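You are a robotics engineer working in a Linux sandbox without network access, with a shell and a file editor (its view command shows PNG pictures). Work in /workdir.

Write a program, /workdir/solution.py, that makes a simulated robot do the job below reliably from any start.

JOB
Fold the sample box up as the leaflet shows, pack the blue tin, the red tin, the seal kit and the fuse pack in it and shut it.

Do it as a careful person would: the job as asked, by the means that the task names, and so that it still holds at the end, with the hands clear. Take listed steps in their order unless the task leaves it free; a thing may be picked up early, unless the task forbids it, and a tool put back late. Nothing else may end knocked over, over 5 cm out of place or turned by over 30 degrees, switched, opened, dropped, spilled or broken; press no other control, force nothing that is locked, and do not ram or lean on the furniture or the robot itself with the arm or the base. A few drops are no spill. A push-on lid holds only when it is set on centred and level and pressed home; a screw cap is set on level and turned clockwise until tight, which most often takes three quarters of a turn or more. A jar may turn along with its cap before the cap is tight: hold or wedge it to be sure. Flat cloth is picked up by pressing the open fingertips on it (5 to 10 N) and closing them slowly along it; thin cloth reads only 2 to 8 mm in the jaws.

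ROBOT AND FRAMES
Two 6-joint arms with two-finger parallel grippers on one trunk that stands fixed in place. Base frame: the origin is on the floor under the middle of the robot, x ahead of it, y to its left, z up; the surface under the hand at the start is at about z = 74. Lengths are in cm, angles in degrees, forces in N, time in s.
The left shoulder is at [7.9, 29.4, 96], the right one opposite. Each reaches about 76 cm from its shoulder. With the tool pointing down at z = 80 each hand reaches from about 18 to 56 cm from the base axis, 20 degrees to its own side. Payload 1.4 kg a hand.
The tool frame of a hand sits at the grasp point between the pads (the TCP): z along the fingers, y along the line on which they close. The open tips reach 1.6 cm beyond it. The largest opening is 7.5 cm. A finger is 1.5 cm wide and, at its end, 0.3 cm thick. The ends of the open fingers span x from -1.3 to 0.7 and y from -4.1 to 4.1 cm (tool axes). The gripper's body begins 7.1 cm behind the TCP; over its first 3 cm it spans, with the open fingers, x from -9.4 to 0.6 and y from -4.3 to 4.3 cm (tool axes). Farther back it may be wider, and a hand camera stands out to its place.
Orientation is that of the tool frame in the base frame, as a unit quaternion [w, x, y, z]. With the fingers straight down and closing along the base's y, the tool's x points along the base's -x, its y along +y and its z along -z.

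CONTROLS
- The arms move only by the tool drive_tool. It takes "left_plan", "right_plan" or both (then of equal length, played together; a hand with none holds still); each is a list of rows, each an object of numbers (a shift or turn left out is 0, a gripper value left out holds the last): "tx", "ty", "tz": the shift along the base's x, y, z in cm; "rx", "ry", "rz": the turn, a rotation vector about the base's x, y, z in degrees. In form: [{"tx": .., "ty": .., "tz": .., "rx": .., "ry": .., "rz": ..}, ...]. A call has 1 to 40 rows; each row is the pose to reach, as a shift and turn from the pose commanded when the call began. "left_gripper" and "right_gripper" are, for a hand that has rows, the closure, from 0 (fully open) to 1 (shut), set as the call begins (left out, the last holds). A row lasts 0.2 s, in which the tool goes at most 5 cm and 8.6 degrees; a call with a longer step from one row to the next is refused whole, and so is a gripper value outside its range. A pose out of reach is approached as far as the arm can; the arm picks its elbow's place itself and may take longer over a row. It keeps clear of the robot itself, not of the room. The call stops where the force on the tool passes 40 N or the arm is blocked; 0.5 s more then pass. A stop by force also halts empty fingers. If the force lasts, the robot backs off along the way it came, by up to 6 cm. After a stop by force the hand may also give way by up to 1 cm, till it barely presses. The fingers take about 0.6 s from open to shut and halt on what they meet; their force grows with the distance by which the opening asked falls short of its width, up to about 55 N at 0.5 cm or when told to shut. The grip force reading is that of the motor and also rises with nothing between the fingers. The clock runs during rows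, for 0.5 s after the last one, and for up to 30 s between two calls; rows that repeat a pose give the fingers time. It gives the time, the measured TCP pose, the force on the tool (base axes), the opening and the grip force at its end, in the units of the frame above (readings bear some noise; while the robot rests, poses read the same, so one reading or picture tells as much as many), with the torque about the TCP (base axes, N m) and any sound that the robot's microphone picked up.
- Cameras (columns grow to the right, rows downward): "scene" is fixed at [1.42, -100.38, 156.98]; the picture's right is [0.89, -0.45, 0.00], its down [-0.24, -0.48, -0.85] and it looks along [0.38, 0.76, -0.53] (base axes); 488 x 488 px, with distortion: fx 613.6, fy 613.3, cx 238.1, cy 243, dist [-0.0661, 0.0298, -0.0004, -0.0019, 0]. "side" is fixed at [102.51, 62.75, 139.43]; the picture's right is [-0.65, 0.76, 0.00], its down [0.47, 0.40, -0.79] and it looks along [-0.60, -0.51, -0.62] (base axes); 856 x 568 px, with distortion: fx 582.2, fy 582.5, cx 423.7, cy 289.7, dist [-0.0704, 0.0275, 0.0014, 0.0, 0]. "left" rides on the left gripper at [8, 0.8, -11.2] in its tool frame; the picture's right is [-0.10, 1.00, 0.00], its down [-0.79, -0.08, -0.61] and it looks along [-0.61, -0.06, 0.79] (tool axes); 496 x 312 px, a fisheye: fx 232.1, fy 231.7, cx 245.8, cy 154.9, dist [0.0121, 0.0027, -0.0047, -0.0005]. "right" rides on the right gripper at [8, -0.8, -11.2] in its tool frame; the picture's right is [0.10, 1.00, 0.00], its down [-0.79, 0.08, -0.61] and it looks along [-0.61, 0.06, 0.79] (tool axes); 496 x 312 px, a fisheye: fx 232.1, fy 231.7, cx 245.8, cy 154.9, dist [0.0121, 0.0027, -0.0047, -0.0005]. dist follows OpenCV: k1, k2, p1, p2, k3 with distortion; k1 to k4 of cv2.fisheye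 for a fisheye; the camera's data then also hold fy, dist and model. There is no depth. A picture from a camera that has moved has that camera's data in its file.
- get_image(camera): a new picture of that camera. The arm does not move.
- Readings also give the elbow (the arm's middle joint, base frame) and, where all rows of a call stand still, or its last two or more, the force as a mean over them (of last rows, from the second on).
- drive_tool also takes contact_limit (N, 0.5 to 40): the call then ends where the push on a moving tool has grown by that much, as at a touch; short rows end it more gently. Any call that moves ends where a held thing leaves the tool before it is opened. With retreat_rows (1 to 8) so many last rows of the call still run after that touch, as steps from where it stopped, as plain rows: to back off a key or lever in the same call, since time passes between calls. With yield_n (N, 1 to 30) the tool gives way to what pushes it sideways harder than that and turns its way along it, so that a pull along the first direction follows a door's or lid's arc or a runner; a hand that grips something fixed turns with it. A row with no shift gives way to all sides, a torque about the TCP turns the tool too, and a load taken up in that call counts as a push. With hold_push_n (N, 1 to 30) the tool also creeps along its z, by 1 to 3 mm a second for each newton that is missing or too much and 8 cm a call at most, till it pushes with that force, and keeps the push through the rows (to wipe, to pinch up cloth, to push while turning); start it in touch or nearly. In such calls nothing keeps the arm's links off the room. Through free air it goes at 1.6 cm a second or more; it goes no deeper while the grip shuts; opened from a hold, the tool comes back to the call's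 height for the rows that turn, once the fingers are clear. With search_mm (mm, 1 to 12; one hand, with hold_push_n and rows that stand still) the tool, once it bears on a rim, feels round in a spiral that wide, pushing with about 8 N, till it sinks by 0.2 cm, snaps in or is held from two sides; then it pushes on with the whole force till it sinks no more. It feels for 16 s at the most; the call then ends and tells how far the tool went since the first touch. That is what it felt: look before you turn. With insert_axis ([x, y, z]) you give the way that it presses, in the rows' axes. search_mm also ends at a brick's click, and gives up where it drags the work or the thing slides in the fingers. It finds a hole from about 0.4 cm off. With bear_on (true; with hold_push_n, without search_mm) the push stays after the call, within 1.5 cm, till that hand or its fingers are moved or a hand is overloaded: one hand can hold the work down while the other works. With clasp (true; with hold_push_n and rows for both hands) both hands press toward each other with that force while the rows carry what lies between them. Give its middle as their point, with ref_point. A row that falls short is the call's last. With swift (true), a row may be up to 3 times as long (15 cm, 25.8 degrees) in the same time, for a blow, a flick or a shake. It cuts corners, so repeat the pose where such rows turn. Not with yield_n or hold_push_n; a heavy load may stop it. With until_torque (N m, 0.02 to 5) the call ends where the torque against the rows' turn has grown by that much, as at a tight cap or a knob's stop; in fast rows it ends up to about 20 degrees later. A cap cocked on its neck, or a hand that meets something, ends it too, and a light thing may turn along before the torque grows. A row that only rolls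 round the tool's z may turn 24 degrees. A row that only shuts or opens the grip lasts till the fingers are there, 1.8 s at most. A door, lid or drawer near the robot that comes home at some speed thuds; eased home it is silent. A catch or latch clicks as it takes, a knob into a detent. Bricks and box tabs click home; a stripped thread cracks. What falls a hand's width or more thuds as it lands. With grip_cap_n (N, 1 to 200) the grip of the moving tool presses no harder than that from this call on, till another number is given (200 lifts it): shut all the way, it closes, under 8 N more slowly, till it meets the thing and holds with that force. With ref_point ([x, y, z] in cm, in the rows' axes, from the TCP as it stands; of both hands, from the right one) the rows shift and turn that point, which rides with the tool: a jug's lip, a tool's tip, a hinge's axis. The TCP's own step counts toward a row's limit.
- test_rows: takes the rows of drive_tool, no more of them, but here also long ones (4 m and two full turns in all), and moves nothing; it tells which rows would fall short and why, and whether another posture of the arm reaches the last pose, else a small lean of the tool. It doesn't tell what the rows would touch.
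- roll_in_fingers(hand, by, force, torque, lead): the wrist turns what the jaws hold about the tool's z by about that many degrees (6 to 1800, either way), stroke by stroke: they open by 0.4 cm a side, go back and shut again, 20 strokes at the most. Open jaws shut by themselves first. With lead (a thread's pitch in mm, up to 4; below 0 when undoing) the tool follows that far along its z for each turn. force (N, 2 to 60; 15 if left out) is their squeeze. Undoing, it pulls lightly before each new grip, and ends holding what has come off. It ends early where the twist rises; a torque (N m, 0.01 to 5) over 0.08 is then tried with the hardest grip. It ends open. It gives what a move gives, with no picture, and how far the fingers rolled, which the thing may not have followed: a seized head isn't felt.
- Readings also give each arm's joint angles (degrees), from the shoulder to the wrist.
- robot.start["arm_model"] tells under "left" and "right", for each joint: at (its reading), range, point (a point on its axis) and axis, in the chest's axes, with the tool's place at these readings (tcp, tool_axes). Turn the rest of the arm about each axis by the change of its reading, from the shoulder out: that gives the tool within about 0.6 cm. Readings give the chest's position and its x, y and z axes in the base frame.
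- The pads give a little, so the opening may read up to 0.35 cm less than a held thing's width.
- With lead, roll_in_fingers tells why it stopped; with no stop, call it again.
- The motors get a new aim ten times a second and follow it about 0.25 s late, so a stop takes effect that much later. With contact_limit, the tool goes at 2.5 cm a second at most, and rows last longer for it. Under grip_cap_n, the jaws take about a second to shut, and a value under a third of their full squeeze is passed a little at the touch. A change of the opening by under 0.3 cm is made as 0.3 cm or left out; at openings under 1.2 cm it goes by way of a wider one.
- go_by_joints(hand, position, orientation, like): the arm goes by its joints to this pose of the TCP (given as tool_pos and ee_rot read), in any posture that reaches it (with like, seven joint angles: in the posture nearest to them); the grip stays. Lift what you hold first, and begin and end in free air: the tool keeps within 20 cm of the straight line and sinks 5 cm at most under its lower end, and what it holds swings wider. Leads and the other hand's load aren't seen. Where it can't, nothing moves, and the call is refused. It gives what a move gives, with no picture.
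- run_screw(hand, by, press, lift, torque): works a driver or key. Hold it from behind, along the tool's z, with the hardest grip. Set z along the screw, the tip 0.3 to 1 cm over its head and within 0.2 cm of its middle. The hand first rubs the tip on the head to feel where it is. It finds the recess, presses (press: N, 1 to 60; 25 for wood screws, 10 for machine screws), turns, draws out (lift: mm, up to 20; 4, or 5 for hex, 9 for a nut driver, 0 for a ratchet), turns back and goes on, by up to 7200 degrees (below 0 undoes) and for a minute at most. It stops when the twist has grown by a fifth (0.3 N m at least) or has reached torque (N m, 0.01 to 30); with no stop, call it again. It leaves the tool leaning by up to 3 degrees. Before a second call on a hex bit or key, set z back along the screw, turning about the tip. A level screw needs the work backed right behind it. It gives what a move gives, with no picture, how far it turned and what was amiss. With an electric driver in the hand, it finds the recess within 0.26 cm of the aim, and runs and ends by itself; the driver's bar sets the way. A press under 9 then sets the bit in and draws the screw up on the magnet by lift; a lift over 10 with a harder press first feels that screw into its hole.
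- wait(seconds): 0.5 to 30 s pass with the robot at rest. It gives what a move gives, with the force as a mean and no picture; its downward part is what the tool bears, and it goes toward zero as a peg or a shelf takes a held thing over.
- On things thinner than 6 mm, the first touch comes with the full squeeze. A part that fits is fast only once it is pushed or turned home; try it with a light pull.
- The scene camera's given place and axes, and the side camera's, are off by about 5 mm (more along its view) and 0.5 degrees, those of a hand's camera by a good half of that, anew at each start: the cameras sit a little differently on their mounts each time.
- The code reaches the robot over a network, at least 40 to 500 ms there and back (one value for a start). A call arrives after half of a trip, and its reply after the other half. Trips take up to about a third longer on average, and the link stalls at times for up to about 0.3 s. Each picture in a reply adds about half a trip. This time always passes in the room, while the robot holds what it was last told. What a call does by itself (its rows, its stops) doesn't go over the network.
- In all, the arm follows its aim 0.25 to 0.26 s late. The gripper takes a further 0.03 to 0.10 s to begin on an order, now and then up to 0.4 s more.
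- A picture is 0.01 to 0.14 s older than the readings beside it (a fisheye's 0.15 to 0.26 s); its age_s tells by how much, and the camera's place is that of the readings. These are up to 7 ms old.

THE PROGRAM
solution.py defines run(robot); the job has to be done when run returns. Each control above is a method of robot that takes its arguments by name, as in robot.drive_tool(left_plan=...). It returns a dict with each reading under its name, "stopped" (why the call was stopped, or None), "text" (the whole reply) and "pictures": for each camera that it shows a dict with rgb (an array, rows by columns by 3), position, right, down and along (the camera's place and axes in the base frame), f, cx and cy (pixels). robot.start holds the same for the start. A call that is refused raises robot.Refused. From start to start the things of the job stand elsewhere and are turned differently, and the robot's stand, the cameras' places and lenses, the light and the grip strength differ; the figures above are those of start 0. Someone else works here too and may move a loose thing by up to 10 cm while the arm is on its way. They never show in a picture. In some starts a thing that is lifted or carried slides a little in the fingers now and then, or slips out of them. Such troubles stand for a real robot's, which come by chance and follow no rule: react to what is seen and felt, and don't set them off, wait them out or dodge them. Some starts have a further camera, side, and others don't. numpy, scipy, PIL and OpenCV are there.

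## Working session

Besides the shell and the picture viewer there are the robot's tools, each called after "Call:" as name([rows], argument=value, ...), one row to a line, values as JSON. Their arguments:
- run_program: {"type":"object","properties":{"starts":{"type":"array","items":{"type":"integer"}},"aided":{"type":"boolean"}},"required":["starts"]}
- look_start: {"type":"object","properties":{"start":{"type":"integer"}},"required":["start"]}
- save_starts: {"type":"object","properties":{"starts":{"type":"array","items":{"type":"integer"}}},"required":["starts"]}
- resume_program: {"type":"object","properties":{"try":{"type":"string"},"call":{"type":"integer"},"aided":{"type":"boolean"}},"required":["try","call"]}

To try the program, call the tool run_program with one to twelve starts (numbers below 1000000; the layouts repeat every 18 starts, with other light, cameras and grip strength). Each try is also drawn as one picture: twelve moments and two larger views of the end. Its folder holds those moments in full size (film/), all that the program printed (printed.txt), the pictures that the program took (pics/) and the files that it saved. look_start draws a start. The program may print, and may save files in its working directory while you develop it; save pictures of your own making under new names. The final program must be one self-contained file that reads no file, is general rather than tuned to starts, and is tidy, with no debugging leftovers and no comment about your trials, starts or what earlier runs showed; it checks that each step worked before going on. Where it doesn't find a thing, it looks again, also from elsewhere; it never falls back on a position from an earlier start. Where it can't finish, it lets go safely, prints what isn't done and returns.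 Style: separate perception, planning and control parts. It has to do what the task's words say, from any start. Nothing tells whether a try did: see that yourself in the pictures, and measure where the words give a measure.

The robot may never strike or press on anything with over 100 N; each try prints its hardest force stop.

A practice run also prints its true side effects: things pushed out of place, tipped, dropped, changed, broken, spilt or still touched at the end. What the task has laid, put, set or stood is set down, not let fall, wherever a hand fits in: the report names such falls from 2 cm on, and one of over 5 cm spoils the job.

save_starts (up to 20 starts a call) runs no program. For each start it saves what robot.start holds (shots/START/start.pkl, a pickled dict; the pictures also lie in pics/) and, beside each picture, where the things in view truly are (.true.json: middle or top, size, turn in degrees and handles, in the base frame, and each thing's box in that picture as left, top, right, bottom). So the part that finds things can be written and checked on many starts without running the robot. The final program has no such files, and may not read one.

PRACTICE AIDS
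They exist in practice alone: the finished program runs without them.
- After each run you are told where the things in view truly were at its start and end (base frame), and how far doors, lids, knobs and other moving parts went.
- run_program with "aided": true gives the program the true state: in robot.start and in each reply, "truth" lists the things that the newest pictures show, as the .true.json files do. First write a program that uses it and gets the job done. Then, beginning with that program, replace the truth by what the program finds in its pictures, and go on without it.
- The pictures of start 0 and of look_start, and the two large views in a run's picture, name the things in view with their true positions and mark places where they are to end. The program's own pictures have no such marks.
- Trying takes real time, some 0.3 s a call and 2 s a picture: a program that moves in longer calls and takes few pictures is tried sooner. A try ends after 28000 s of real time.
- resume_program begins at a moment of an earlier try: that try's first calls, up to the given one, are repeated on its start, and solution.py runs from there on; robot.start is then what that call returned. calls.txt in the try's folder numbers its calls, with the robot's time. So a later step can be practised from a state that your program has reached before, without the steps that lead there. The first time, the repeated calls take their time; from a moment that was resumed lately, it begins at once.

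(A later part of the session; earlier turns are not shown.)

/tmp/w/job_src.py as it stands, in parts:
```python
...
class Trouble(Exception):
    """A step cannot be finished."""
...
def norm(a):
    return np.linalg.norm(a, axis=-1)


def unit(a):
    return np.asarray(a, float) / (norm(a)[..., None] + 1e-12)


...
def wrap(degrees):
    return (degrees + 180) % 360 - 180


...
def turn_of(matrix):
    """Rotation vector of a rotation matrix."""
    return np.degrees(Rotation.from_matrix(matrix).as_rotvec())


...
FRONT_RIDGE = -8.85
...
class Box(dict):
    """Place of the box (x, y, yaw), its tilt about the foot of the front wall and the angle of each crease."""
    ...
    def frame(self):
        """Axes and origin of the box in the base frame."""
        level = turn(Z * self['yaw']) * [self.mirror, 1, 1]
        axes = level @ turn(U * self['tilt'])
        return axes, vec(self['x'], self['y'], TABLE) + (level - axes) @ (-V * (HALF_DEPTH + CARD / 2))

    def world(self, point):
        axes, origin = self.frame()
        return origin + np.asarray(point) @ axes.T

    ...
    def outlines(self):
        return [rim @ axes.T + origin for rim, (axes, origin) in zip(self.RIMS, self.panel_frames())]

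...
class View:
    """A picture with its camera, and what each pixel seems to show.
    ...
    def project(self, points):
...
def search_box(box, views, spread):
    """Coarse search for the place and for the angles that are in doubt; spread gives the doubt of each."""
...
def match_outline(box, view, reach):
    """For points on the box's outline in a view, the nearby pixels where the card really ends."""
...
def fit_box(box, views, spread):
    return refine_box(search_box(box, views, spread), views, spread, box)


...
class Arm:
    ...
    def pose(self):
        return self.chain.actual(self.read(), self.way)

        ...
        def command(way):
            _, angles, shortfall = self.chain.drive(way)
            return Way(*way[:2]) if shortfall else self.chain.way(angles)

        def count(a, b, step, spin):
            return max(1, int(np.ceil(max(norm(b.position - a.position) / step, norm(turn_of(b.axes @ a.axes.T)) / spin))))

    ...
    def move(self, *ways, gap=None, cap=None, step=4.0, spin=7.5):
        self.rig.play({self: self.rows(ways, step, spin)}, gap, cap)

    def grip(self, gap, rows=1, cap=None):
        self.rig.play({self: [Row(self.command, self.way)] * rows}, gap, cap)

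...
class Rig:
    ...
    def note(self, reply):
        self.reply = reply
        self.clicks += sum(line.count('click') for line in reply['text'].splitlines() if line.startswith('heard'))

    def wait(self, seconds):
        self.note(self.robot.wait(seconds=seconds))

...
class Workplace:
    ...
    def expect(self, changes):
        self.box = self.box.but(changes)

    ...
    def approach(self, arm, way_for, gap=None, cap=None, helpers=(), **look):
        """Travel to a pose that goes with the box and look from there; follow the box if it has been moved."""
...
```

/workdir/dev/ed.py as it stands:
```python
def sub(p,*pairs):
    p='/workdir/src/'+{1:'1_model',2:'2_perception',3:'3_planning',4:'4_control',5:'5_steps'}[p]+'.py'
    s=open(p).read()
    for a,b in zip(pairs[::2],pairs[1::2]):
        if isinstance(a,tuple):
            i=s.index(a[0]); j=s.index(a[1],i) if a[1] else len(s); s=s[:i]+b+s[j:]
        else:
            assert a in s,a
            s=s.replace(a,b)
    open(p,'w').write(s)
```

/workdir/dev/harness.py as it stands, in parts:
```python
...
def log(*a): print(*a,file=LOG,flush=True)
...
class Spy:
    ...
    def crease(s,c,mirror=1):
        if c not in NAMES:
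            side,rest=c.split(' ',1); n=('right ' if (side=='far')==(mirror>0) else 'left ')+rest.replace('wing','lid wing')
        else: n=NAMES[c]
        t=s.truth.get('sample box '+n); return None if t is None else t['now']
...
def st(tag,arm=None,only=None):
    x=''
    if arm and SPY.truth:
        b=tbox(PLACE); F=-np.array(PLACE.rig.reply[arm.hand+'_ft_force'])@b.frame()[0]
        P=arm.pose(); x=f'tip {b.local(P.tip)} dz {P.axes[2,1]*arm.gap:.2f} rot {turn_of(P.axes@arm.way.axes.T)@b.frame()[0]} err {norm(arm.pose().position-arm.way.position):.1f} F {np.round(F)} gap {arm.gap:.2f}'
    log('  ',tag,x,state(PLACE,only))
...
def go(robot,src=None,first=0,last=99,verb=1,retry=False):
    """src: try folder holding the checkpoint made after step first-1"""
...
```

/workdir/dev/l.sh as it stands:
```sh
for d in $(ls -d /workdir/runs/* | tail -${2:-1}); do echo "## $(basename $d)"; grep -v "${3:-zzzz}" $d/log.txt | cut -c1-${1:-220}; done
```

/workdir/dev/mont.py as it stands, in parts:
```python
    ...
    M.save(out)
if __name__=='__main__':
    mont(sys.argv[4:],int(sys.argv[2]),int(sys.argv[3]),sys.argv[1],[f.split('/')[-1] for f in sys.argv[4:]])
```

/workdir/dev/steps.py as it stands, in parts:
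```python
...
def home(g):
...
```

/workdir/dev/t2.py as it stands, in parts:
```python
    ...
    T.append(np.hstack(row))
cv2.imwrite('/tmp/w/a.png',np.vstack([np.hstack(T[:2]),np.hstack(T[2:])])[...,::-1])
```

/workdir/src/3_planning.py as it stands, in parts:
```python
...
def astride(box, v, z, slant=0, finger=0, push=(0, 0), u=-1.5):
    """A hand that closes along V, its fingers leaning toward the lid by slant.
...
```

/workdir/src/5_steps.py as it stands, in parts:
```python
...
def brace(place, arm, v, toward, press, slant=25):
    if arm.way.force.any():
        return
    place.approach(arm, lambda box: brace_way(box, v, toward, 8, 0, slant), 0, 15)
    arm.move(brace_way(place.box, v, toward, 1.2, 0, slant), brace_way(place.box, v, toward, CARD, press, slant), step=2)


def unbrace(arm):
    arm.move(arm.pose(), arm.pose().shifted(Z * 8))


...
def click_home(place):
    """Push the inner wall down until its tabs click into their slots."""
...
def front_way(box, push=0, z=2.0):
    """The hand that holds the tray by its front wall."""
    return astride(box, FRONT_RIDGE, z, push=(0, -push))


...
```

```bash
cd /workdir; sh dev/l.sh 200 1
```

```text
## 076_start6
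   start tip [-1.7 -9.1  1.8] dz 0.06 rot [ 2.8 -0.3  0. ] err 1.3 F [ 0.  3. -9.] gap 1.30 (35.8,-3.1,-4) x 36
       [89.7, 71.9, 100.3] 0
   open tip [-1.8 -9.2  1.9] dz 0.07 rot [-0.4  0.3  0. ] err 0.2 F [ 2.  1. -0.] gap 1.60 (35.8,-3.1,-4) x 36
       [89.8, 69.7, 108.5] 0
   grip tip [-1.7 -9.3  1.8] dz 0.03 rot [ 1.8 -0.3 -0. ] err 0.9 F [2. 0. 1.] gap 0.94 (35.8,-3.2,-4) x 36
       [89.8, 69.6, 109.0] 0
   20 tip [-1.7 -9.3  1.7] dz 0.03 rot [ 1.7 -0.5 -0. ] err 1.1 F [  2.  -0. -23.] gap 0.88 (35.8,-3.2,-4) x 36
       [89.9, 70.7, 109.4] 0
   M-0.15 tip [-1.7 -9.3  1.7] dz 0.03 rot [ 1.7 -0.5 -0. ] err 1.1 F [  1.  -2. -24.] gap 0.88 (35.8,-3.2,-4) x 36
       [89.9, 71.3, 108.8] 0
   M-0.3 tip [-1.7 -9.3  1.7] dz 0.02 rot [ 1.4 -0.7 -0. ] err 1.1 F [  1.  -2. -23.] gap 0.88 (35.8,-3.2,-4) x 36
       [89.9, 72.3, 107.8] 0
   out tip [-1.8 -9.5  1.6] dz 0.02 rot [ 1.1 -0.6  0.1] err 0.8 F [  0. -10. -22.] gap 0.88 (35.8,-3.2,-4) x 36
       [89.8, 74.6, 105.7] 0
   30 tip [-1.9 -9.6  1.3] dz 0.01 rot [ 0.7 -0.3  0.2] err 0.6 F [  1. -10. -29.] gap 0.88 (35.8,-3.2,-4) x 36
       [89.6, 79.2, 101.2] 0
  TEXT 341 666.1 ['heard: click, click']
   dwell tip [-1.9 -9.5  1.3] dz 0.01 rot [ 0.7 -0.4  0.2] err 0.6 F [  2.  -9. -29.] gap 0.88 (35.8,-3.3,-4) x 36
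       [89.6, 80.3, 100.2] 2
   off tip [-1.6 -9.3  1.6] dz 0.01 rot [ 0.9 -0.9  0.1] err 0.8 F [-3. -7. -3.] gap 0.88 (35.8,-3.3,-4) x 36
       [89.6, 80.3, 100.2] 2
```

```bash
cd /workdir; cat > solution.py <<'E'
import sys; sys.path.insert(0,'/workdir/dev')
from harness import *
import harness as H
def run(robot):
    place=go(robot,'075_start6',9,8); arm=place.front; S=H.SPY
    def s(t): st(t,arm,['x']); log('      ',[S.crease(c) for c in ('front','top','inner')],place.rig.clicks)
    def pinch(z,down=0,out=0,M=0):
        w=astride(place.box,FRONT_RIDGE,z,push=(-out,-down)); return w._replace(torque=w.torque+place.box.mirror*place.box.frame()[0]@U*M)
    arm.move(arm.pose(),gap=1.6); arm.move(pinch(1.9)); arm.grip(0,rows=6,cap=20); s('grip')
    arm.move(pinch(1.3,27,15,-.3),step=.7); s('go')
    for k in range(2): place.rig.wait(3); s(f'wait')
    arm.grip(0,rows=6,cap=14); s('14')
    arm.grip(0,rows=6,cap=30); s('30')
    arm.move(pinch(1.4,3)); s('off')
E
```

```text
(no output)
```

Call:
resume_program(try="075_start6", call=328, aided=true)

```text
start 6: the program ran to its end; ended at 644 s after 9 calls; force stops 0; side effects: sample box is still touched; sample box front is still touched; sample box inner is still touched; picture: runs/077_start6/film.png
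truly, at the start (base frame, cm): sample box middle [39.1, -6.4, 74.1], turned 10.0 degrees; blue tin middle [49.8, -34.0, 74.9], turned -15.0 degrees; sample box inside top [39.0, -6.2, 74.3], turned 10.0 degrees; red tin middle [41.3, -41.3, 74.9], turned -170.0 degrees; seal kit middle [56.4, 25.5, 74.9], turned 14.0 degrees; fuse pack middle [43.1, 35.6, 74.9], turned 116.0 degrees; sample box inner wall middle [41.9, -23.3, 74.1], turned to 0.0 degrees (shut 90.0, open 0.0); sample box back wall middle [37.1, 5.1, 74.1], turned to -0.0 degrees (shut 90.0, open 0.0); sample box lid middle [35.3, 16.0, 74.1], turned to 0.0 degrees (shut 90.0, open 0.0); sample box wall top middle [41.4, -20.6, 74.1], turned to -0.0 degrees (shut 90.0, open 0.0); sample box left lid wing middle [24.3, 14.5, 74.1], turned to 0.0 degrees (shut 90.0, open 0.0); sample box front wall middle [41.0, -17.9, 74.1], turned to -0.0 degrees (shut 90.0, open 0.0); sample box left back ear middle [25.2, 3.0, 74.1], turned to 0.0 degrees (shut 90.0, open 0.0); sample box left front ear middle [29.1, -20.0, 74.1], turned to -0.0 degrees (shut 90.0, open 0.0); sample box right lid wing middle [46.2, 18.2, 74.1], turned to 0.0 degrees (shut 90.0, open 0.0); sample box lid flap middle [33.5, 26.5, 74.1], turned to 0.0 degrees (shut 90.0, open 0.0)
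truly, at the end (base frame, cm): sample box middle [35.8, -3.3, 74.1], turned -4.0 degrees; blue tin middle [49.8, -34.0, 74.9], turned -15.0 degrees; sample box inside top [35.8, -3.1, 74.3], turned -4.0 degrees; red tin middle [41.3, -41.3, 74.9], turned -170.0 degrees; seal kit middle [49.8, 46.3, 74.9], turned 40.0 degrees; fuse pack middle [35.7, 42.0, 74.9], turned 129.0 degrees; sample box inner wall middle [35.2, -11.8, 76.8], turned to 100.2 degrees (shut 90.0, open 0.0); sample box front wall middle [35.1, -12.4, 76.6], turned to 89.6 degrees (shut 90.0, open 0.0); sample box wall top middle [35.2, -12.1, 79.1], turned to 80.2 degrees (shut 90.0, open 0.0); sample box left front ear middle [28.4, -11.6, 76.6], turned to 89.6 degrees (shut 90.0, open 0.0); sample box back wall middle [36.6, 8.3, 74.1], turned to 0.0 degrees (shut 90.0, open 0.0); sample box left back ear middle [29.5, 6.3, 76.6], turned to 84.4 degrees (shut 90.0, open 0.0); sample box right back ear middle [43.4, 5.3, 76.7], turned to 84.1 degrees (shut 90.0, open 0.0); sample box left side middle [26.1, -2.6, 76.6], turned to 89.8 degrees (shut 90.0, open 0.0); sample box right side middle [45.5, -4.0, 76.6], turned to 88.7 degrees (shut 90.0, open 0.0); sample box lid middle [37.4, 19.4, 74.2], turned to -0.0 degrees (shut 90.0, open 0.0)
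truly, parts that move: sample box inner wall turns from 90 (shut) to 0 (open) degrees: 0 at the start, 0 to 109.9 on the way, 100.2 at the end; sample box back wall turns from 90 (shut) to 0 (open) degrees: -0 at the start, -0 to -0 on the way, 0 at the end; sample box lid turns from 90 (shut) to 0 (open) degrees: 0 at the start, 0 to 0 on the way, -0 at the end; sample box wall top turns from 90 (shut) to 0 (open) degrees: -0 at the start, -0 to 80.2 on the way, 80.2 at the end; sample box left lid wing turns from 90 (shut) to 0 (open) degrees: 0 at the start, 0 to 0 on the way, 0 at the end; sample box front wall turns from 90 (shut) to 0 (open) degrees: -0 at the start, -0 to 89.9 on the way, 89.6 at the end; sample box left back ear turns from 90 (shut) to 0 (open) degrees: 0 at the start, 0 to 84.4 on the way, 84.4 at the end; sample box left front ear turns from 90 (shut) to 0 (open) degrees: -0 at the start, -0 to 89.6 on the way, 89.6 at the end
```

```bash
cd /workdir; sh dev/l.sh 200 1
```

```text
## 077_start6
   grip tip [-1.7 -9.4  1.9] dz 0.03 rot [ 1.8 -0.2 -0.1] err 0.8 F [-1. -2.  1.] gap 0.90 (35.8,-3.2,-4) x 36
       [89.9, 70.1, 109.9] 0
   go tip [-1.9 -9.5  1.4] dz 0.01 rot [ 0.9 -0.3  0.2] err 0.6 F [  2. -17. -25.] gap 0.88 (35.8,-3.2,-4) x 36
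       [89.8, 73.1, 107.1] 0
   wait tip [-1.9 -9.6  1.3] dz 0.01 rot [ 0.7 -0.5  0.2] err 0.6 F [  1. -17. -26.] gap 0.88 (35.8,-3.2,-4) x 36
       [89.7, 76.2, 104.1] 0
   wait tip [-1.8 -9.6  1.3] dz 0.01 rot [ 0.7 -0.5  0.2] err 0.6 F [  2. -16. -27.] gap 0.88 (35.8,-3.2,-4) x 36
       [89.6, 78.8, 101.6] 0
   14 tip [-1.9 -9.5  1.3] dz 0.01 rot [ 0.7 -0.5  0.2] err 0.6 F [  0. -17. -26.] gap 0.88 (35.8,-3.3,-4) x 36
       [89.6, 79.9, 100.5] 0
  TEXT 336 641.8 ['heard: click, click']
   30 tip [-1.8 -9.5  1.3] dz 0.01 rot [ 0.7 -0.5  0.2] err 0.6 F [  1. -16. -27.] gap 0.88 (35.8,-3.3,-4) x 36
       [89.6, 80.2, 100.2] 2
   off tip [-1.7 -9.3  1.7] dz 0.01 rot [ 0.6 -0.8  0.2] err 0.9 F [-2. -5. -4.] gap 0.88 (35.8,-3.3,-4) x 36
       [89.6, 80.2, 100.2] 2
```

```bash
cd /workdir; cat > /tmp/e.py <<'E'
import sys; sys.path.insert(0,'/workdir/dev')
from ed import sub
sub(5,("def click_home","def front_way"),'''def click_home(place):
    """Pinch the doubled wall and bear down and outward, so that the inner wall creeps down till its tabs click home."""
    arm = place.front

    def pinch(z, down=0, out=0):
        return aim(place.box, vec(-1.5, FRONT_RIDGE, z), -Z, -U, push=vec(0, -out, -down), twist=-U * 0.02 * out)

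    if arm.gap > 2:
        place.approach(arm, lambda box: front_way(box, z=10), 3)
        brace(place, place.back, 4.5, -V, 20, 33)
        arm.move(pinch(6), pinch(1.9), step=2)
    for cap, down, out in ((20, 27, 15), (26, 30, 15), (16, 28, 17), (34, 31, 15)):
        if place.rig.clicks >= 2:
            break
        arm.move(arm.pose(), gap=1.8)
        arm.move(pinch(1.9))
        arm.grip(0, rows=6, cap=cap)
        arm.move(pinch(1.3, down, out), step=0.7)
        for _ in range(8):
            if place.rig.clicks < 2:
                place.rig.wait(2.5)
        st(f'{cap} {down}', arm, ['front', 'top', 'inner']); arm.move(pinch(1.4, 3))
    arm.move(arm.pose(), gap=2.2)
    arm.move(pinch(8))
    unbrace(place.back)
    if place.rig.clicks < 2:
        raise Trouble('the tabs do not click home')
    place.expect({'top': 80, 'inner': 100})


''')
sub(4,'''    def note(self, reply):
        self.reply = reply
        self.clicks += sum(line.count('click') for line in reply['text'].splitlines() if line.startswith('heard'))

    def wait(self, seconds):
        self.note(self.robot.wait(seconds=seconds))

    def picture(self, camera):
        return self.robot.get_image(camera=camera)['pictures'][camera]
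''','''    def listen(self, reply):
        self.clicks += sum(line.count('click') for line in reply['text'].splitlines() if line.startswith('heard'))
        return reply

    def wait(self, seconds):
        self.reply = self.listen(self.robot.wait(seconds=seconds))

    def picture(self, camera):
        return self.listen(self.robot.get_image(camera=camera))['pictures'][camera]
''',"self.note(self.robot.drive_tool(**call))","self.reply = self.listen(self.robot.drive_tool(**call))")
E
python3 /tmp/e.py
cat > dev/s.sh <<'E'
printf "import sys; sys.path.insert(0,'/workdir/dev')\nfrom harness import go\ndef run(robot):\n    go(robot,$1)\n" > /workdir/solution.py
E
sh dev/s.sh "'075_start6',9"
```

```text
(no output)
```

Call:
resume_program(try="075_start6", call=328, aided=true)

```text
start 6: the program ran to its end; ended at 879 s after 134 calls; force stops 0; side effects: sb tin red is still touched; picture: runs/078_start6/film.png
truly, at the start (base frame, cm): sample box middle [39.1, -6.4, 74.1], turned 10.0 degrees; blue tin middle [49.8, -34.0, 74.9], turned -15.0 degrees; sample box inside top [39.0, -6.2, 74.3], turned 10.0 degrees; red tin middle [41.3, -41.3, 74.9], turned -170.0 degrees; seal kit middle [56.4, 25.5, 74.9], turned 14.0 degrees; fuse pack middle [43.1, 35.6, 74.9], turned 116.0 degrees; sample box inner wall middle [41.9, -23.3, 74.1], turned to 0.0 degrees (shut 90.0, open 0.0); sample box back wall middle [37.1, 5.1, 74.1], turned to -0.0 degrees (shut 90.0, open 0.0); sample box lid middle [35.3, 16.0, 74.1], turned to 0.0 degrees (shut 90.0, open 0.0); sample box wall top middle [41.4, -20.6, 74.1], turned to -0.0 degrees (shut 90.0, open 0.0); sample box left lid wing middle [24.3, 14.5, 74.1], turned to 0.0 degrees (shut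 90.0, open 0.0); sample box front wall middle [41.0, -17.9, 74.1], turned to -0.0 degrees (shut 90.0, open 0.0); sample box left back ear middle [25.2, 3.0, 74.1], turned to 0.0 degrees (shut 90.0, open 0.0); sample box left front ear middle [29.1, -20.0, 74.1], turned to -0.0 degrees (shut 90.0, open 0.0); sample box right lid wing middle [46.2, 18.2, 74.1], turned to 0.0 degrees (shut 90.0, open 0.0); sample box lid flap middle [33.5, 26.5, 74.1], turned to 0.0 degrees (shut 90.0, open 0.0)
truly, at the end (base frame, cm): sample box middle [38.2, -4.3, 74.1], turned 4.0 degrees; blue tin middle [42.8, -6.7, 75.2], turned 138.0 degrees; sample box inside top [38.2, -4.1, 74.3], turned 4.0 degrees; red tin middle [41.1, -41.3, 80.3], turned -170.0 degrees; seal kit middle [49.8, 46.3, 74.9], turned 40.0 degrees; fuse pack middle [35.7, 42.0, 74.9], turned 129.0 degrees; sample box lid flap middle [36.3, 23.9, 87.7], turned to 56.0 degrees (shut 90.0, open 0.0); sample box left lid wing middle [27.3, 15.1, 83.0], turned to 81.4 degrees (shut 90.0, open 0.0); sample box lid middle [36.8, 16.4, 81.2], turned to -0.6 degrees (shut 90.0, open 0.0); sample box front wall middle [38.8, -13.4, 76.6], turned to 89.5 degrees (shut 90.0, open 0.0); sample box wall top middle [38.8, -13.1, 79.1], turned to 78.1 degrees (shut 90.0, open 0.0); sample box inner wall middle [38.7, -12.7, 76.8], turned to 100.8 degrees (shut 90.0, open 0.0); sample box right lid wing middle [46.3, 16.3, 83.0], turned to 81.8 degrees (shut 90.0, open 0.0); sample box back wall middle [37.4, 6.9, 75.5], turned to 31.8 degrees (shut 90.0, open 0.0); sample box right side middle [47.9, -3.6, 76.6], turned to 88.8 degrees (shut 90.0, open 0.0); sample box left back ear middle [30.6, 4.3, 76.6], turned to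 84.7 degrees (shut 90.0, open 0.0)
truly, parts that move: sample box inner wall turns from 90 (shut) to 0 (open) degrees: 0 at the start, 0 to 109.9 on the way, 100.8 at the end; sample box back wall turns from 90 (shut) to 0 (open) degrees: -0 at the start, -0.3 to 37.9 on the way, 31.8 at the end; sample box lid turns from 90 (shut) to 0 (open) degrees: 0 at the start, -2.2 to 11.6 on the way, -0.6 at the end; sample box wall top turns from 90 (shut) to 0 (open) degrees: -0 at the start, -0 to 80.2 on the way, 78.1 at the end; sample box left lid wing turns from 90 (shut) to 0 (open) degrees: 0 at the start, -0.2 to 141.6 on the way, 81.4 at the end; sample box front wall turns from 90 (shut) to 0 (open) degrees: -0 at the start, -0 to 90.1 on the way, 89.5 at the end; sample box left back ear turns from 90 (shut) to 0 (open) degrees: 0 at the start, 0 to 85.6 on the way, 84.7 at the end; sample box left front ear turns from 90 (shut) to 0 (open) degrees: -0 at the start, -0 to 89.7 on the way, 89.6 at the end
FAIL pack the red tin
```

```bash
cd /workdir; sh dev/l.sh 200 1
```

```text
## 078_start6
  TEXT 335 640.3 ['heard: click, click']
   20 27 tip [-1.9 -9.5  1.4] dz 0.01 rot [ 0.7 -0.3  0.2] err 0.6 F [  1. -16. -27.] gap 0.88 (35.8,-3.3,-4) front 90 top 80 inner 100
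== ck10 n339 t647 (43s cpu0) lock the tabs (35.8,-3.3,-4) front 90 top 79 inner 100 fs 89 ffe 90 fbe 84 ns 90 nfe 90 nbe 84
 look 343 v1 s0.74 e(0.2,0.6,1) at(35.8,-3.3,-4)
 look 358 v3 s0.80 e(0.4,0.4,1) at(38.0,-6.8,6) back 37/38 lid 1/12
== ck11 n358 t685 (58s cpu1) raise the lid (38.0,-6.8,6) front 90 top 80 inner 101 back 38 lid 12 flap 1 fs 89 ffe 90 fbe 84 ns 90 nfe 90 nbe 86
 look 367 v3 s0.81 e(0.5,0.2,1) at(38.2,-4.6,17) back 36/37 fw 0/0
 look 380 v3 s0.81 e(0.2,0.5,1) at(38.0,-4.7,17) back 35/37 fw 84/82
== ck12 n380 t729 (77s cpu2) bend the far wing (38.0,-4.7,17) front 90 top 79 inner 101 back 37 flap -1 fs 89 ffe 90 fbe 84 fw 82 ns 90 nfe 90 nbe 86
 look 389 v3 s0.72 e(0.3,0.8,0) at(38.0,-4.5,17) back 37/37 nw -1/0
 look 402 v3 s0.80 e(0.3,0.0,1) at(38.2,-5.2,17) back 36/37 nw 79/81
== ck13 n402 t780 (93s cpu2) bend the near wing (38.2,-5.2,17) front 90 top 79 inner 102 back 37 lid -1 flap -10 fs 89 ffe 90 fbe 84 fw 82 ns 90 nfe 90 nbe 86 nw 81
 look 409 v3 s0.81 e(0.7,0.2,1) at(38.3,-4.5,4) back 35/37 flap -10/-10
 look 420 v3 s0.77 e(0.3,-0.1,1) at(38.3,-4.5,4) back 31/37 flap 59/56
== ck14 n427 t827 (70s cpu1) bend the flap (38.2,-4.3,4) front 90 top 78 inner 101 back 32 lid -1 flap 56 fs 89 ffe 90 fbe 84 fw 82 ns 90 nfe 90 nbe 85 nw 81
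 close True blue tin [ 49.  -34.9] e[0.8 0.9] 0
 pick blue tin ('right', 120, 0, 5.4)
 look 436 v1 s0.60 e(0.5,-0.8,1) at(38.2,-4.3,4)
 set blue tin [42.2 -6.9] e[0.6 0.2] 0
== ck15 n444 t860 (29s cpu1) pack the blue tin (38.2,-4.3,4) front 90 top 78 inner 101 back 32 lid -1 flap 56 fs 89 ffe 90 fbe 84 fw 82 ns 90 nfe 90 nbe 85 nw 81
 close True red tin [ 40.4 -42.4] e[0.9 1.1] 0
 pick red tin ('right', 60, 0, 5.44)
  TEST right hand would fall short: row 28 (row 28: joint 6 at its end (1 is at the shoulder); short by 0.8 cm and 210.0 degrees; another posture of the arm reaches the last pose)
  TEST right hand would fall short: row 29 (row 29: joint 6 at its end (1 is at the shoulder); short by 0.7 cm and 213.0 degrees; another posture of the arm reaches the last pose)
  TEST right hand would fall short: row 31 (row 31: joint 6 at its end (1 is at the shoulder); short by 0.8 cm and 200.0 degrees; another posture of the arm reaches the last pose)
  TEST right hand would fall short: row 24 (row 24: joint 6 at its end (1 is at the shoulder); short by 1.0 cm and 201.0 degrees; another posture of the arm reaches the last pose)
  TEST right hand would fall short: row 23 (row 23: joint 6 at its end (1 is at the shoulder); short by 0.5 cm and 206.0 degrees; another posture of the arm reaches the last pose)
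  TEST right hand would fall short: row 29 (row 29: joint 6 at its end (1 is at the shoulder); short by 0.7 cm and 201.0 degrees; another posture of the arm reaches the last pose)
  TEST right hand would fall short: row 29 (row 29: joint 6 at its end (1 is at the shoulder); short by 0.7 cm and 201.0 degrees; another posture of the arm reaches the last pose)
  TEST right hand would fall short: row 27 (row 27: joint 6 at its end (1 is at the shoulder); short by 0.7 cm and 201.0 degrees; another posture of the arm reaches the last pose)
FAIL 15 pack the red tin n 458 Trouble('the right hand finds no free way') (38.2,-4.3,4) front 90 top 78 inner 101 back 32 lid -1 flap 56 fs 89 ffe 90 fbe 84 fw 82 ns 90 nfe 90 nbe 85 nw 81
['pack:1365', 'approach:1164', 'travel:1158']
```

```bash
cd /workdir; cat > dev/lk.py <<'E'
"""lk.py run n [n..]: draw looks with the fitted (green) and true (red) outlines"""
import sys; sys.path.insert(0,'/workdir/dev')
import os; os.chdir('/tmp/w')
from harness import *
def load(path):
    d=pickle.load(open(path,'rb')); views=[]; ims=[]
    for pos,axes,slack,raw in d['cams']:
        raw=dict(raw,rgb=cv2.imdecode(raw['rgb'],1)[...,::-1].copy()); v=View(raw,(1,1)); v.position,v.axes,v.slack=pos,axes,slack; views.append(v); ims.append(raw['rgb'])
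    return d,views,ims
def draw(im,v,box,col,s=1):
    for o in box.outlines(): cv2.polylines(im,[np.int32(v.project(o)*s*16)],True,col,1,cv2.LINE_AA,4)
if __name__=='__main__':
    out=[]
    for n in sys.argv[2:]:
        n,_,which=n.partition(':')
        d,views,ims=load(glob.glob(f'/workdir/runs/{sys.argv[1]}*/looks/{n}.pkl')[0])
        for i,(v,im) in enumerate(zip(views,ims)):
            if which and str(i) not in which: continue
            im=im.copy(); draw(im,v,Box(d['after']),(0,255,0))
            if im.shape[0]!=312:
                p=v.project(np.vstack(Box(d['after']).outlines())); c=(p.min(0)+p.max(0))/2; s=min(2.2,300/np.ptp(p[:,1]),480/np.ptp(p[:,0]))
                im=cv2.warpAffine(im,np.array([[s,0,248-s*c[0]],[0,s,156-s*c[1]]]),(496,312))
            cv2.putText(im,n,(4,16),0,.5,(255,0,0)); out.append(im)
    while len(out)%2 and len(out)>1: out.append(out[0]*0)
    cv2.imwrite('/tmp/w/a.png',(np.vstack([np.hstack(out[i:i+2]) for i in range(0,len(out),2)]))[...,::-1])
E
python3 dev/lk.py 078 436 420; ls runs/078_start6/pics | tail -30 | grep png | tr '\n' ' '
```

```text
451_scene.png 456_left.png 457_right.png 458_scene.png 467_left.png 468_right.png 469_scene.png 479_right.png 485_right.png 491_right.png 497_right.png 509_scene.png 510_side.png 511_left.png 512_right.png 
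```

View /tmp/w/a.png

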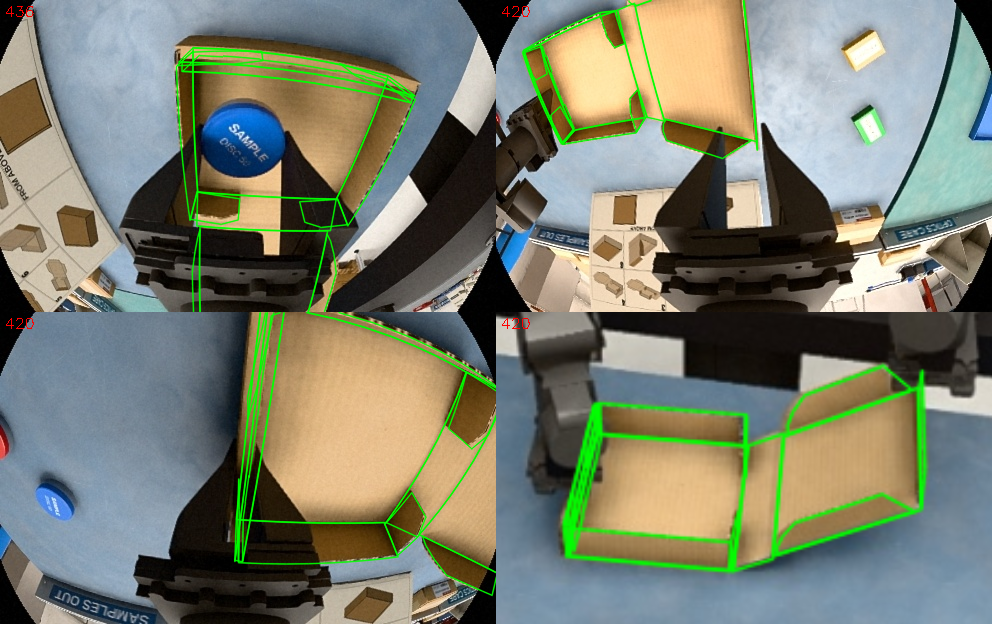

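```bash
cd /workdir; cat > /tmp/w/t6.py <<'E'
import sys; sys.path.insert(0,'/workdir/dev')
from lk import *
d,views,ims=load('/workdir/runs/078_start6/looks/436.pkl'); v=views[0]; im=ims[0].copy()
b0=Box(d['before']); s=search_box(b0,views,{'x':1.5,'y':1.5,'yaw':3}); print([(round(b['x'],1),round(b['y'],1),round(b['yaw'],1)) for b in (b0,s,d['after'],d['truth'])])
m=np.uint8(np.dstack([v.card,v.lit&~v.card&~v.table,v.table])*200); draw(m,v,s,(255,255,255)); 
mt=match_outline(Box(d['after']),v,8)
for p in mt.pixels: cv2.circle(im,tuple(np.int32(p)),1,(255,0,0),-1)
print(np.c_[v.warmth[36:70:3,300],v.greenness[36:70:3,300],v.value[36:70:3,300]].round(2).tolist())
cv2.imwrite('/tmp/w/a.png',np.hstack([im,m])[...,::-1])
E
python3 /tmp/w/t6.py
```

```text
[(np.float64(38.0), np.float64(-4.5), np.float64(3.3)), (np.float64(38.0), np.float64(-4.5), np.float64(2.5)), (np.float64(37.7), np.float64(-3.5), np.float64(3.0)), (38.2, -4.3, 4.0)]
[[-0.05999999865889549, 0.009999999776482582, 0.5600000023841858], [-0.05000000074505806, 0.009999999776482582, 0.47999998927116394], [0.009999999776482582, -0.0, 0.44999998807907104], [0.75, 0.10000000149011612, 0.3700000047683716], [1.1799999475479126, 0.1899999976158142, 0.4399999976158142], [1.1100000143051147, 0.18000000715255737, 0.49000000953674316], [1.2000000476837158, 0.18000000715255737, 0.5799999833106995], [0.7699999809265137, 0.05999999865889549, 1.1100000143051147], [0.8100000023841858, 0.07000000029802322, 1.159999966621399], [0.8299999833106995, 0.07000000029802322, 1.1200000047683716], [0.8100000023841858, 0.05999999865889549, 1.0399999618530273], [0.9200000166893005, 0.09000000357627869, 0.800000011920929]]
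```

View /tmp/w/a.png

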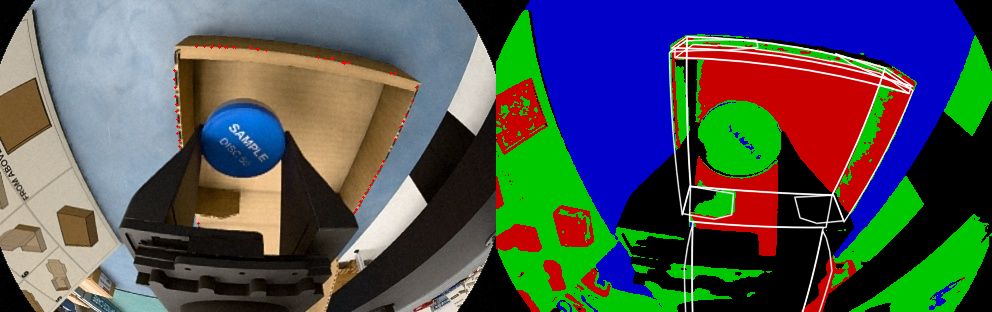

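```bash
cd /workdir; cat > dev/t3.py <<'E'
"""refit saved looks with the present code; prints those that differ much from the truth"""
import sys; sys.path.insert(0,'/workdir/dev')
from lk import *
from multiprocessing import Pool
def one(p):
    d,views,ims=load(p)
    if not d['truth']: return
    k=d['k']; cr=k.get('creases',()); b0=Box(d['before']); t=Box(d['truth'])
    f=fit_box(b0,views,{'x':1.5,'y':1.5,'yaw':3,**dict.fromkeys(cr,k.get('doubt',12))})
    e=lambda b:np.r_[((t.world(NONE)-b.world(NONE))@t.frame()[0])[:2],wrap(t['yaw']-b['yaw'])]
    return p.split('/')[-3][:12],int(p.split('/')[-1][:-4]),len(views),e(Box(d['after'])),e(f.box),f.support,[(short(c),round(d['after'][c]),round(f.box[c]),round(t[c])) for c in cr],max(f.doubt['x'],f.doubt['y'])
if __name__=='__main__':
    ps=[p for a in sys.argv[1:] for p in sorted(glob.glob(f'/workdir/runs/{a}*/looks/*.pkl'))]
    R=[r for r in Pool(4).map(one,ps) if r]
    for st in sorted({r[0][4:] for r in R}):
        Q=[r for r in R if r[0][4:]==st]; bias=np.median([r[4] for r in Q],0)
        for i,name in ((3,'old'),(4,'new')): print(st,name,'rms',np.sqrt(np.mean([(r[i]-bias)**2 for r in Q],0)).round(2).tolist(),'crease',np.sqrt(np.mean([(c[i-2]-c[3])**2 for r in Q for c in r[6]])).round(1),end='; ')
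        print('support',np.mean([r[5] for r in Q]).round(2),len(Q))
        for r in Q:
            if norm((r[4]-bias)[:2])>.55 or r[5]<.6 or any(abs(c[2]-c[3])>5 for c in r[6]): print('  ',r[0][:3],r[1],'v',r[2],r[3]-bias,r[4]-bias,'%.2f'%r[5],'%.2f'%r[7],*r[6])
E
nproc; python3 dev/t3.py 071 075 078
cat > /tmp/e.py <<'E'
import sys; sys.path.insert(0,'/workdir/dev')
from ed import sub
sub(2,("        self.lit = self.value > 0.4","        self.contrast"),'''        shade = np.clip(self.warmth - 0.8, 0, 0.5)
        self.card = (self.value > 0.4 - 0.6 * shade) & (self.warmth > 0.5) & (abs(self.greenness - 0.05 - shade / 4) < 0.11)
        self.table = (self.value > 0.4) & (abs(self.warmth) < 0.2) & (abs(self.greenness) < 0.06)
        self.lit = (self.value > 0.4) | self.card
''')
sub(4,('''        steps = [np.r_[row''','''        return {self.hand + '_plan' '''.rstrip()),'''        steps, spin = [], NONE
        for row in rows:
            short = turn_of(row.command.axes @ self.command.axes.T)
            spin = min(short, short - 360 * unit(short), key=lambda other: norm(other - spin))
            steps.append(np.r_[row.command.position - self.command.position, spin])
''',"range(0, length, 40)","range(0, length, 20)","first:first + 40","first:first + 20")
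E
python3 /tmp/e.py; python3 dev/t3.py 071 075 078
```

```text
2
start6 old rms [0.2, 0.3, 0.32] crease 2.9; start6 new rms [0.22, 0.22, 0.31] crease 3.0; support 0.71 46
   075 235 v 1 [-0.3  0.  -0.5] [-0.3  0.  -0.5] 0.59 0.18
   075 239 v 1 [-0.2 -0.1 -0.1] [-0.2 -0.1 -0. ] 0.53 0.16
   075 249 v 2 [-0.6  0.  -0.2] [-0.9  0.1 -0.3] 0.63 0.22
   075 260 v 1 [-0.5  0.1  0.4] [-0.6  0.1  0.4] 0.58 0.18
   075 264 v 1 [-0.2  0.2 -0.2] [-0.1  0.1 -0.2] 0.58 0.17
   075 315 v 1 [0.  1.1 0. ] [0. 1. 0.] 0.63 0.38
   078 358 v 3 [ 0.1 -0.   0.1] [0.1 0.  0.1] 0.71 0.21 ('back', 37, 37, 38) ('lid', 1, 1, 12)
   078 436 v 1 [ 0.1 -1.2  0.1] [ 0.2 -0.1  0. ] 0.54 0.14
start6 old rms [0.2, 0.3, 0.33] crease 2.9; start6 new rms [0.19, 0.21, 0.33] crease 3.1; support 0.7 46
   075 190 v 3 [ 0.1 -0.2 -0.3] [ 0.1  0.  -0.4] 0.64 0.22 ('fs', 18, 18, 24)
   075 230 v 3 [-0.2 -0.3 -0.2] [-0.3 -0.3 -0.3] 0.59 0.16 ('fs', 89, 91, 87)
   075 235 v 1 [-0.3  0.  -0.6] [-0.2  0.1 -0.3] 0.49 0.18
   075 239 v 1 [-0.2 -0.1 -0.1] [-0.2 -0.1 -0. ] 0.54 0.16
   075 249 v 2 [-0.6  0.1 -0.2] [-0.7  0.1 -0.4] 0.63 0.21
   075 260 v 1 [-0.6  0.1  0.4] [-0.4  0.  -0. ] 0.59 0.18
   075 264 v 1 [-0.2  0.2 -0.2] [-0.1  0.2 -0.2] 0.57 0.16
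   075 274 v 2 [-0.6  0.3 -0.8] [-0.5  0.3 -0.7] 0.72 0.18
   075 315 v 1 [-0.   1.1 -0. ] [0.  0.8 0. ] 0.72 0.38
   078 349 v 1 [-0.1  0.  -0. ] [0.1 0.1 0.5] 0.59 0.19
   078 358 v 3 [ 0.1 -0.   0.1] [ 0.2 -0.   0.3] 0.68 0.20 ('back', 37, 38, 38) ('lid', 1, 0, 12)
   078 409 v 3 [ 0.3 -0.2  0.1] [ 0.4 -0.4  0.3] 0.66 0.24 ('back', 35, 35, 37) ('flap', -10, -7, -10)
   078 420 v 3 [-0.1 -0.4 -0.2] [-0.  -0.3 -0.1] 0.68 0.17 ('back', 31, 31, 37) ('flap', 59, 59, 56)
```

```bash
cd /workdir; sh dev/s.sh "'078_start6',14"
```

```text
(no output)
```

Call:
resume_program(try="078_start6", call=427, aided=true)

```text
start 6: the program ran to its end; ended at 1079 s after 128 calls; force stops 0; side effects: none; picture: runs/079_start6/film.png
truly, at the start (base frame, cm): sample box middle [39.1, -6.4, 74.1], turned 10.0 degrees; blue tin middle [49.8, -34.0, 74.9], turned -15.0 degrees; sample box inside top [39.0, -6.2, 74.3], turned 10.0 degrees; red tin middle [41.3, -41.3, 74.9], turned -170.0 degrees; seal kit middle [56.4, 25.5, 74.9], turned 14.0 degrees; fuse pack middle [43.1, 35.6, 74.9], turned 116.0 degrees; sample box inner wall middle [41.9, -23.3, 74.1], turned to 0.0 degrees (shut 90.0, open 0.0); sample box back wall middle [37.1, 5.1, 74.1], turned to -0.0 degrees (shut 90.0, open 0.0); sample box lid middle [35.3, 16.0, 74.1], turned to 0.0 degrees (shut 90.0, open 0.0); sample box wall top middle [41.4, -20.6, 74.1], turned to -0.0 degrees (shut 90.0, open 0.0); sample box left lid wing middle [24.3, 14.5, 74.1], turned to 0.0 degrees (shut 90.0, open 0.0); sample box front wall middle [41.0, -17.9, 74.1], turned to -0.0 degrees (shut 90.0, open 0.0); sample box left back ear middle [25.2, 3.0, 74.1], turned to 0.0 degrees (shut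 90.0, open 0.0); sample box left front ear middle [29.1, -20.0, 74.1], turned to -0.0 degrees (shut 90.0, open 0.0); sample box right lid wing middle [46.2, 18.2, 74.1], turned to 0.0 degrees (shut 90.0, open 0.0); sample box lid flap middle [33.5, 26.5, 74.1], turned to 0.0 degrees (shut 90.0, open 0.0)
truly, at the end (base frame, cm): sample box middle [39.7, -12.2, 74.1], turned 8.0 degrees; blue tin middle [44.7, -15.3, 75.2], turned 143.0 degrees; sample box inside top [39.6, -12.0, 74.3], turned 8.0 degrees; red tin middle [36.2, -16.4, 75.2], turned 47.0 degrees; seal kit middle [43.6, -7.3, 75.2], turned -82.0 degrees; fuse pack middle [35.0, -8.1, 75.2], turned -81.0 degrees; sample box wall top middle [40.9, -20.9, 79.1], turned to 78.1 degrees (shut 90.0, open 0.0); sample box front wall middle [41.0, -21.3, 76.6], turned to 89.6 degrees (shut 90.0, open 0.0); sample box inner wall middle [40.9, -20.6, 76.8], turned to 100.8 degrees (shut 90.0, open 0.0); sample box left side middle [30.0, -13.6, 76.6], turned to 88.5 degrees (shut 90.0, open 0.0); sample box lid flap middle [36.9, 6.6, 94.9], turned to 59.7 degrees (shut 90.0, open 0.0); sample box lid middle [37.3, 4.0, 85.4], turned to 20.2 degrees (shut 90.0, open 0.0); sample box right side middle [49.3, -10.8, 76.6], turned to 88.6 degrees (shut 90.0, open 0.0); sample box left back ear middle [31.4, -4.2, 76.7], turned to 85.1 degrees (shut 90.0, open 0.0); sample box left lid wing middle [27.9, 1.1, 86.5], turned to 75.7 degrees (shut 90.0, open 0.0); sample box right lid wing middle [47.0, 3.9, 86.5], turned to 79.3 degrees (shut 90.0, open 0.0)
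truly, parts that move: sample box inner wall turns from 90 (shut) to 0 (open) degrees: 0 at the start, 0 to 109.9 on the way, 100.8 at the end; sample box back wall turns from 90 (shut) to 0 (open) degrees: -0 at the start, -0.3 to 90.8 on the way, 44.4 at the end; sample box lid turns from 90 (shut) to 0 (open) degrees: 0 at the start, -2.2 to 41.7 on the way, 20.2 at the end; sample box wall top turns from 90 (shut) to 0 (open) degrees: -0 at the start, -0 to 80.2 on the way, 78.1 at the end; sample box left lid wing turns from 90 (shut) to 0 (open) degrees: 0 at the start, -0.2 to 141.6 on the way, 75.7 at the end; sample box front wall turns from 90 (shut) to 0 (open) degrees: -0 at the start, -0 to 90.1 on the way, 89.6 at the end; sample box left back ear turns from 90 (shut) to 0 (open) degrees: 0 at the start, 0 to 90.5 on the way, 85.1 at the end; sample box left front ear turns from 90 (shut) to 0 (open) degrees: -0 at the start, -0 to 89.9 on the way, 89.9 at the end
FAIL shut the lid
```

```bash
cd /workdir; sh dev/l.sh 200 1
```

```text
## 079_start6
 close True blue tin [ 49.  -34.8] e[0.8 0.8] 0
 pick blue tin ('right', 120, 0, 5.4)
 look 437 v1 s0.62 e(0.4,0.3,1) at(38.2,-4.3,4)
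 set blue tin [42.3 -8. ] e[0.7 0.2] 0
== ck15 n446 t862 (28s cpu1) pack the blue tin (38.2,-4.3,4) front 90 top 78 inner 101 back 32 lid -1 flap 56 fs 89 ffe 90 fbe 84 fw 82 ns 90 nfe 90 nbe 85 nw 81
 close True red tin [ 40.4 -42.4] e[0.9 1.1] 0
 pick red tin ('right', 60, 0, 5.42)
 set red tin [33.8 -8.5] e[0.7 0.2] 0
== ck16 n465 t899 (28s cpu1) pack the red tin (38.2,-4.3,4) front 90 top 78 inner 101 back 32 lid -1 flap 56 fs 89 ffe 90 fbe 84 fw 82 ns 90 nfe 90 nbe 85 nw 81
 close True seal kit [50.  46.2] e[-0.2  0.1] 1
 pick seal kit ('left', 219, 0, 4.49)
 set seal kit [42.  -0.3] e[0.4 0.6] 1
== ck17 n485 t940 (34s cpu1) pack the seal kit (38.2,-4.3,4) front 90 top 78 inner 101 back 32 lid -1 flap 56 fs 89 ffe 90 fbe 84 fw 82 ns 90 nfe 90 nbe 85 nw 81
 close True fuse pack [36.1 42.1] e[-0.4 -0.1] 0
 pick fuse pack ('left', -51, 0, 3.93)
 set fuse pack [33.4 -0.4] e[0.5 0.4] 1
== ck18 n505 t983 (38s cpu3) pack the fuse pack (38.2,-4.3,4) front 90 top 78 inner 101 back 32 lid -1 flap 56 fs 89 ffe 90 fbe 84 fw 82 ns 90 nfe 90 nbe 85 nw 81
 look 510 v3 s0.75 e(0.5,0.4,1) at(38.2,-4.3,4) back 32/32 lid -1/-1
 look 522 v3 s0.76 e(0.5,0.8,0) at(38.3,-5.0,4) back 42/91 lid 22/20
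== ck19 n522 t1013 (35s cpu1) crease the lid (38.3,-5.0,4) front 90 top 78 inner 101 back 91 lid 20 flap 56 fs 89 ffe 90 fbe 85 fw 82 ns 88 nfe 90 nbe 85 nw 76
 look 547 v4 s0.46 e(1.1,1.0,-0) at(39.7,-12.2,8) back 55/44 lid 15/20
FAIL 19 shut the lid n 551 Trouble('the lid does not stay shut') (39.7,-12.2,8) front 90 top 78 inner 101 back 44 lid 20 flap 60 fs 89 ffe 90 fbe 85 fw 79 ns 88 nfe 90 nbe 85 nw 76
['shut_lid:1801']
```

```bash
cd /workdir; sed -n '/def crease/,$p' dev/lid.py | cut -c1-250; grep -n "^def" dev/lid.py; cut -c1-200 runs/069*/log.txt | tail -24
```

```text
2:def lidf(L): return V(0,cosd(L),sind(L)),V(0,-sind(L),cosd(L))
4:def take(g):
7:def carry(g,xy,yaw):
9:def tipped(f,w,deg):
12:def look(g,tag,cams=('scene','side','left','right')):
16:def now(g,k,f=None):
21:def raise_lid(g):
32:def wing(g,s,peak,tau):
41:def glide(A,w,gap=None):
46:def wing1(g):
48:def wing2(g):
50:def flap(g,peak=100):
57:def lidpt(a,ab,s,off=0):
60:def bw(f,p,lam,fing,F=ZERO,gap=7.4):
62:def shut1(g):
71:def shut2(g):
87:def dragtest(g):
== shut2
a,b 37 32.5
held tip [-0.26  7.36  5.13] err 0.8 1 F [ 4. -3. -3.] gap 7.37 0 [38.4, -4.9, 74.1] 2.0  {back: 90, -wing: 87, lid: 64, flap: 54, +wing: 87}
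front tip [  0.05 -13.5    6.43] err 0.1 1 F [2. 1. 0.] gap 0.00 45 [38.3, -4.9, 74.1] 2.0  {back: 90, -wing: 87, lid: 64, flap: 54, +wing: 87}
touch tip [  0.07 -10.34   6.35] err 0.1 1 F [3. 3. 1.] gap 0.00 45 [38.3, -5.0, 74.1] 2.0  {back: 90, -wing: 87, lid: 64, flap: 77, +wing: 87}
half tip [-0.03 -9.42  6.37] err 0.2 1 F [ 8. 10. -2.] gap 0.00 44 [38.4, -5.0, 74.1] 2.0  {back: 90, -wing: 87, lid: 64, flap: 86, +wing: 87}
in tip [-0.08 -8.47  6.38] err 1.1 2 F [ 4. 13. -3.] gap 0.00 44 [38.4, -4.9, 74.2] 2.0 1 {back: 84, -wing: 87, lid: 70, flap: 90, +wing: 87}
 tip [-0.36  7.81  5.19] err 1.2 2 F [ 2. -7. -4.] gap 7.35 0 [38.4, -4.9, 74.2] 2.0 1 {}
162 tip [-0.33  7.8   5.14] err 1.5 2 F [  4. -10. -12.] gap 7.37 0 [38.4, -4.9, 74.2] 2.0  {back: 84, -wing: 87, lid: 70, flap: 90, +wing: 87}
162 tip [-0.07 -8.49  6.39] err 1.1 2 F [-1.  9. -2.] gap 0.00 44 [38.4, -4.9, 74.2] 2.0  {}
168 tip [-0.34  7.66  5.14] err 1.8 2 F [  4. -13. -17.] gap 7.39 2 [38.4, -4.9, 74.1] 2.0  {back: 85, -wing: 87, lid: 70, flap: 90, +wing: 87}
168 tip [-0.06 -8.54  6.38] err 1.2 2 F [-1. 10. -1.] gap 0.00 44 [38.4, -4.9, 74.1] 2.0  {}
174 tip [-0.22  7.44  4.1 ] err 1.5 1 F [  0.  -8. -25.] gap 7.46 4 [38.4, -4.9, 74.1] 2.0  {back: 86, -wing: 87, lid: 81, flap: 91, +wing: 87}
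174 tip [ 0.04 -8.16  6.27] err 0.8 1 F [0. 8. 0.] gap 0.00 44 [38.4, -4.9, 74.1] 2.0  {}
let tip [  0.02 -10.09   7.19] err 0.4 1 F [ 2. -0.  2.] gap 0.00 44 [38.2, -4.7, 74.1] 1.0  {back: 90, lid: 92, flap: 88, +wing: 88}
down tip [-0.12  6.98  2.91] err 1.2 2 F [  3.  -4. -23.] gap 7.48 6 [38.2, -4.7, 74.1] 1.0  {back: 90, lid: 92, flap: 88, +wing: 88}
press tip [-0.19 -7.86  4.54] err 1.3 4 F [ 2.  1. -9.] gap 0.00 44 [38.2, -4.7, 74.1] 1.0  {back: 90, lid: 92, flap: 88, +wing: 88}
back off tip [-0.32 -7.62  4.53] err 1.1 3 F [ 2.  1. -9.] gap 0.00 45 [38.3, -4.7, 74.1] 1.0  {back: 88, lid: 95, flap: 85, +wing: 88}
free tip [ 0.11 -7.71  8.66] err 0.4 1 F [ 3. -1.  0.] gap 0.00 44 [38.2, -4.7, 74.2] 1.0  {back: 88, lid: 95, flap: 85, +wing: 88}
10s tip [ 0.15 -7.72  8.69] err 0.3 0 F [0. 1. 1.] gap 0.00 45 [38.2, -4.7, 74.2] 1.0  {back: 88, lid: 95, flap: 85, +wing: 88}
end [38.2, -4.7, 74.2] 1.0 0 L 151.8 {'back wall': 87.5, 'lid': 94.6, 'left lid wing': 87.9, 'right lid wing': 87.9, 'lid flap': 84.7}
ckpt shut2 327 t 712.1
```

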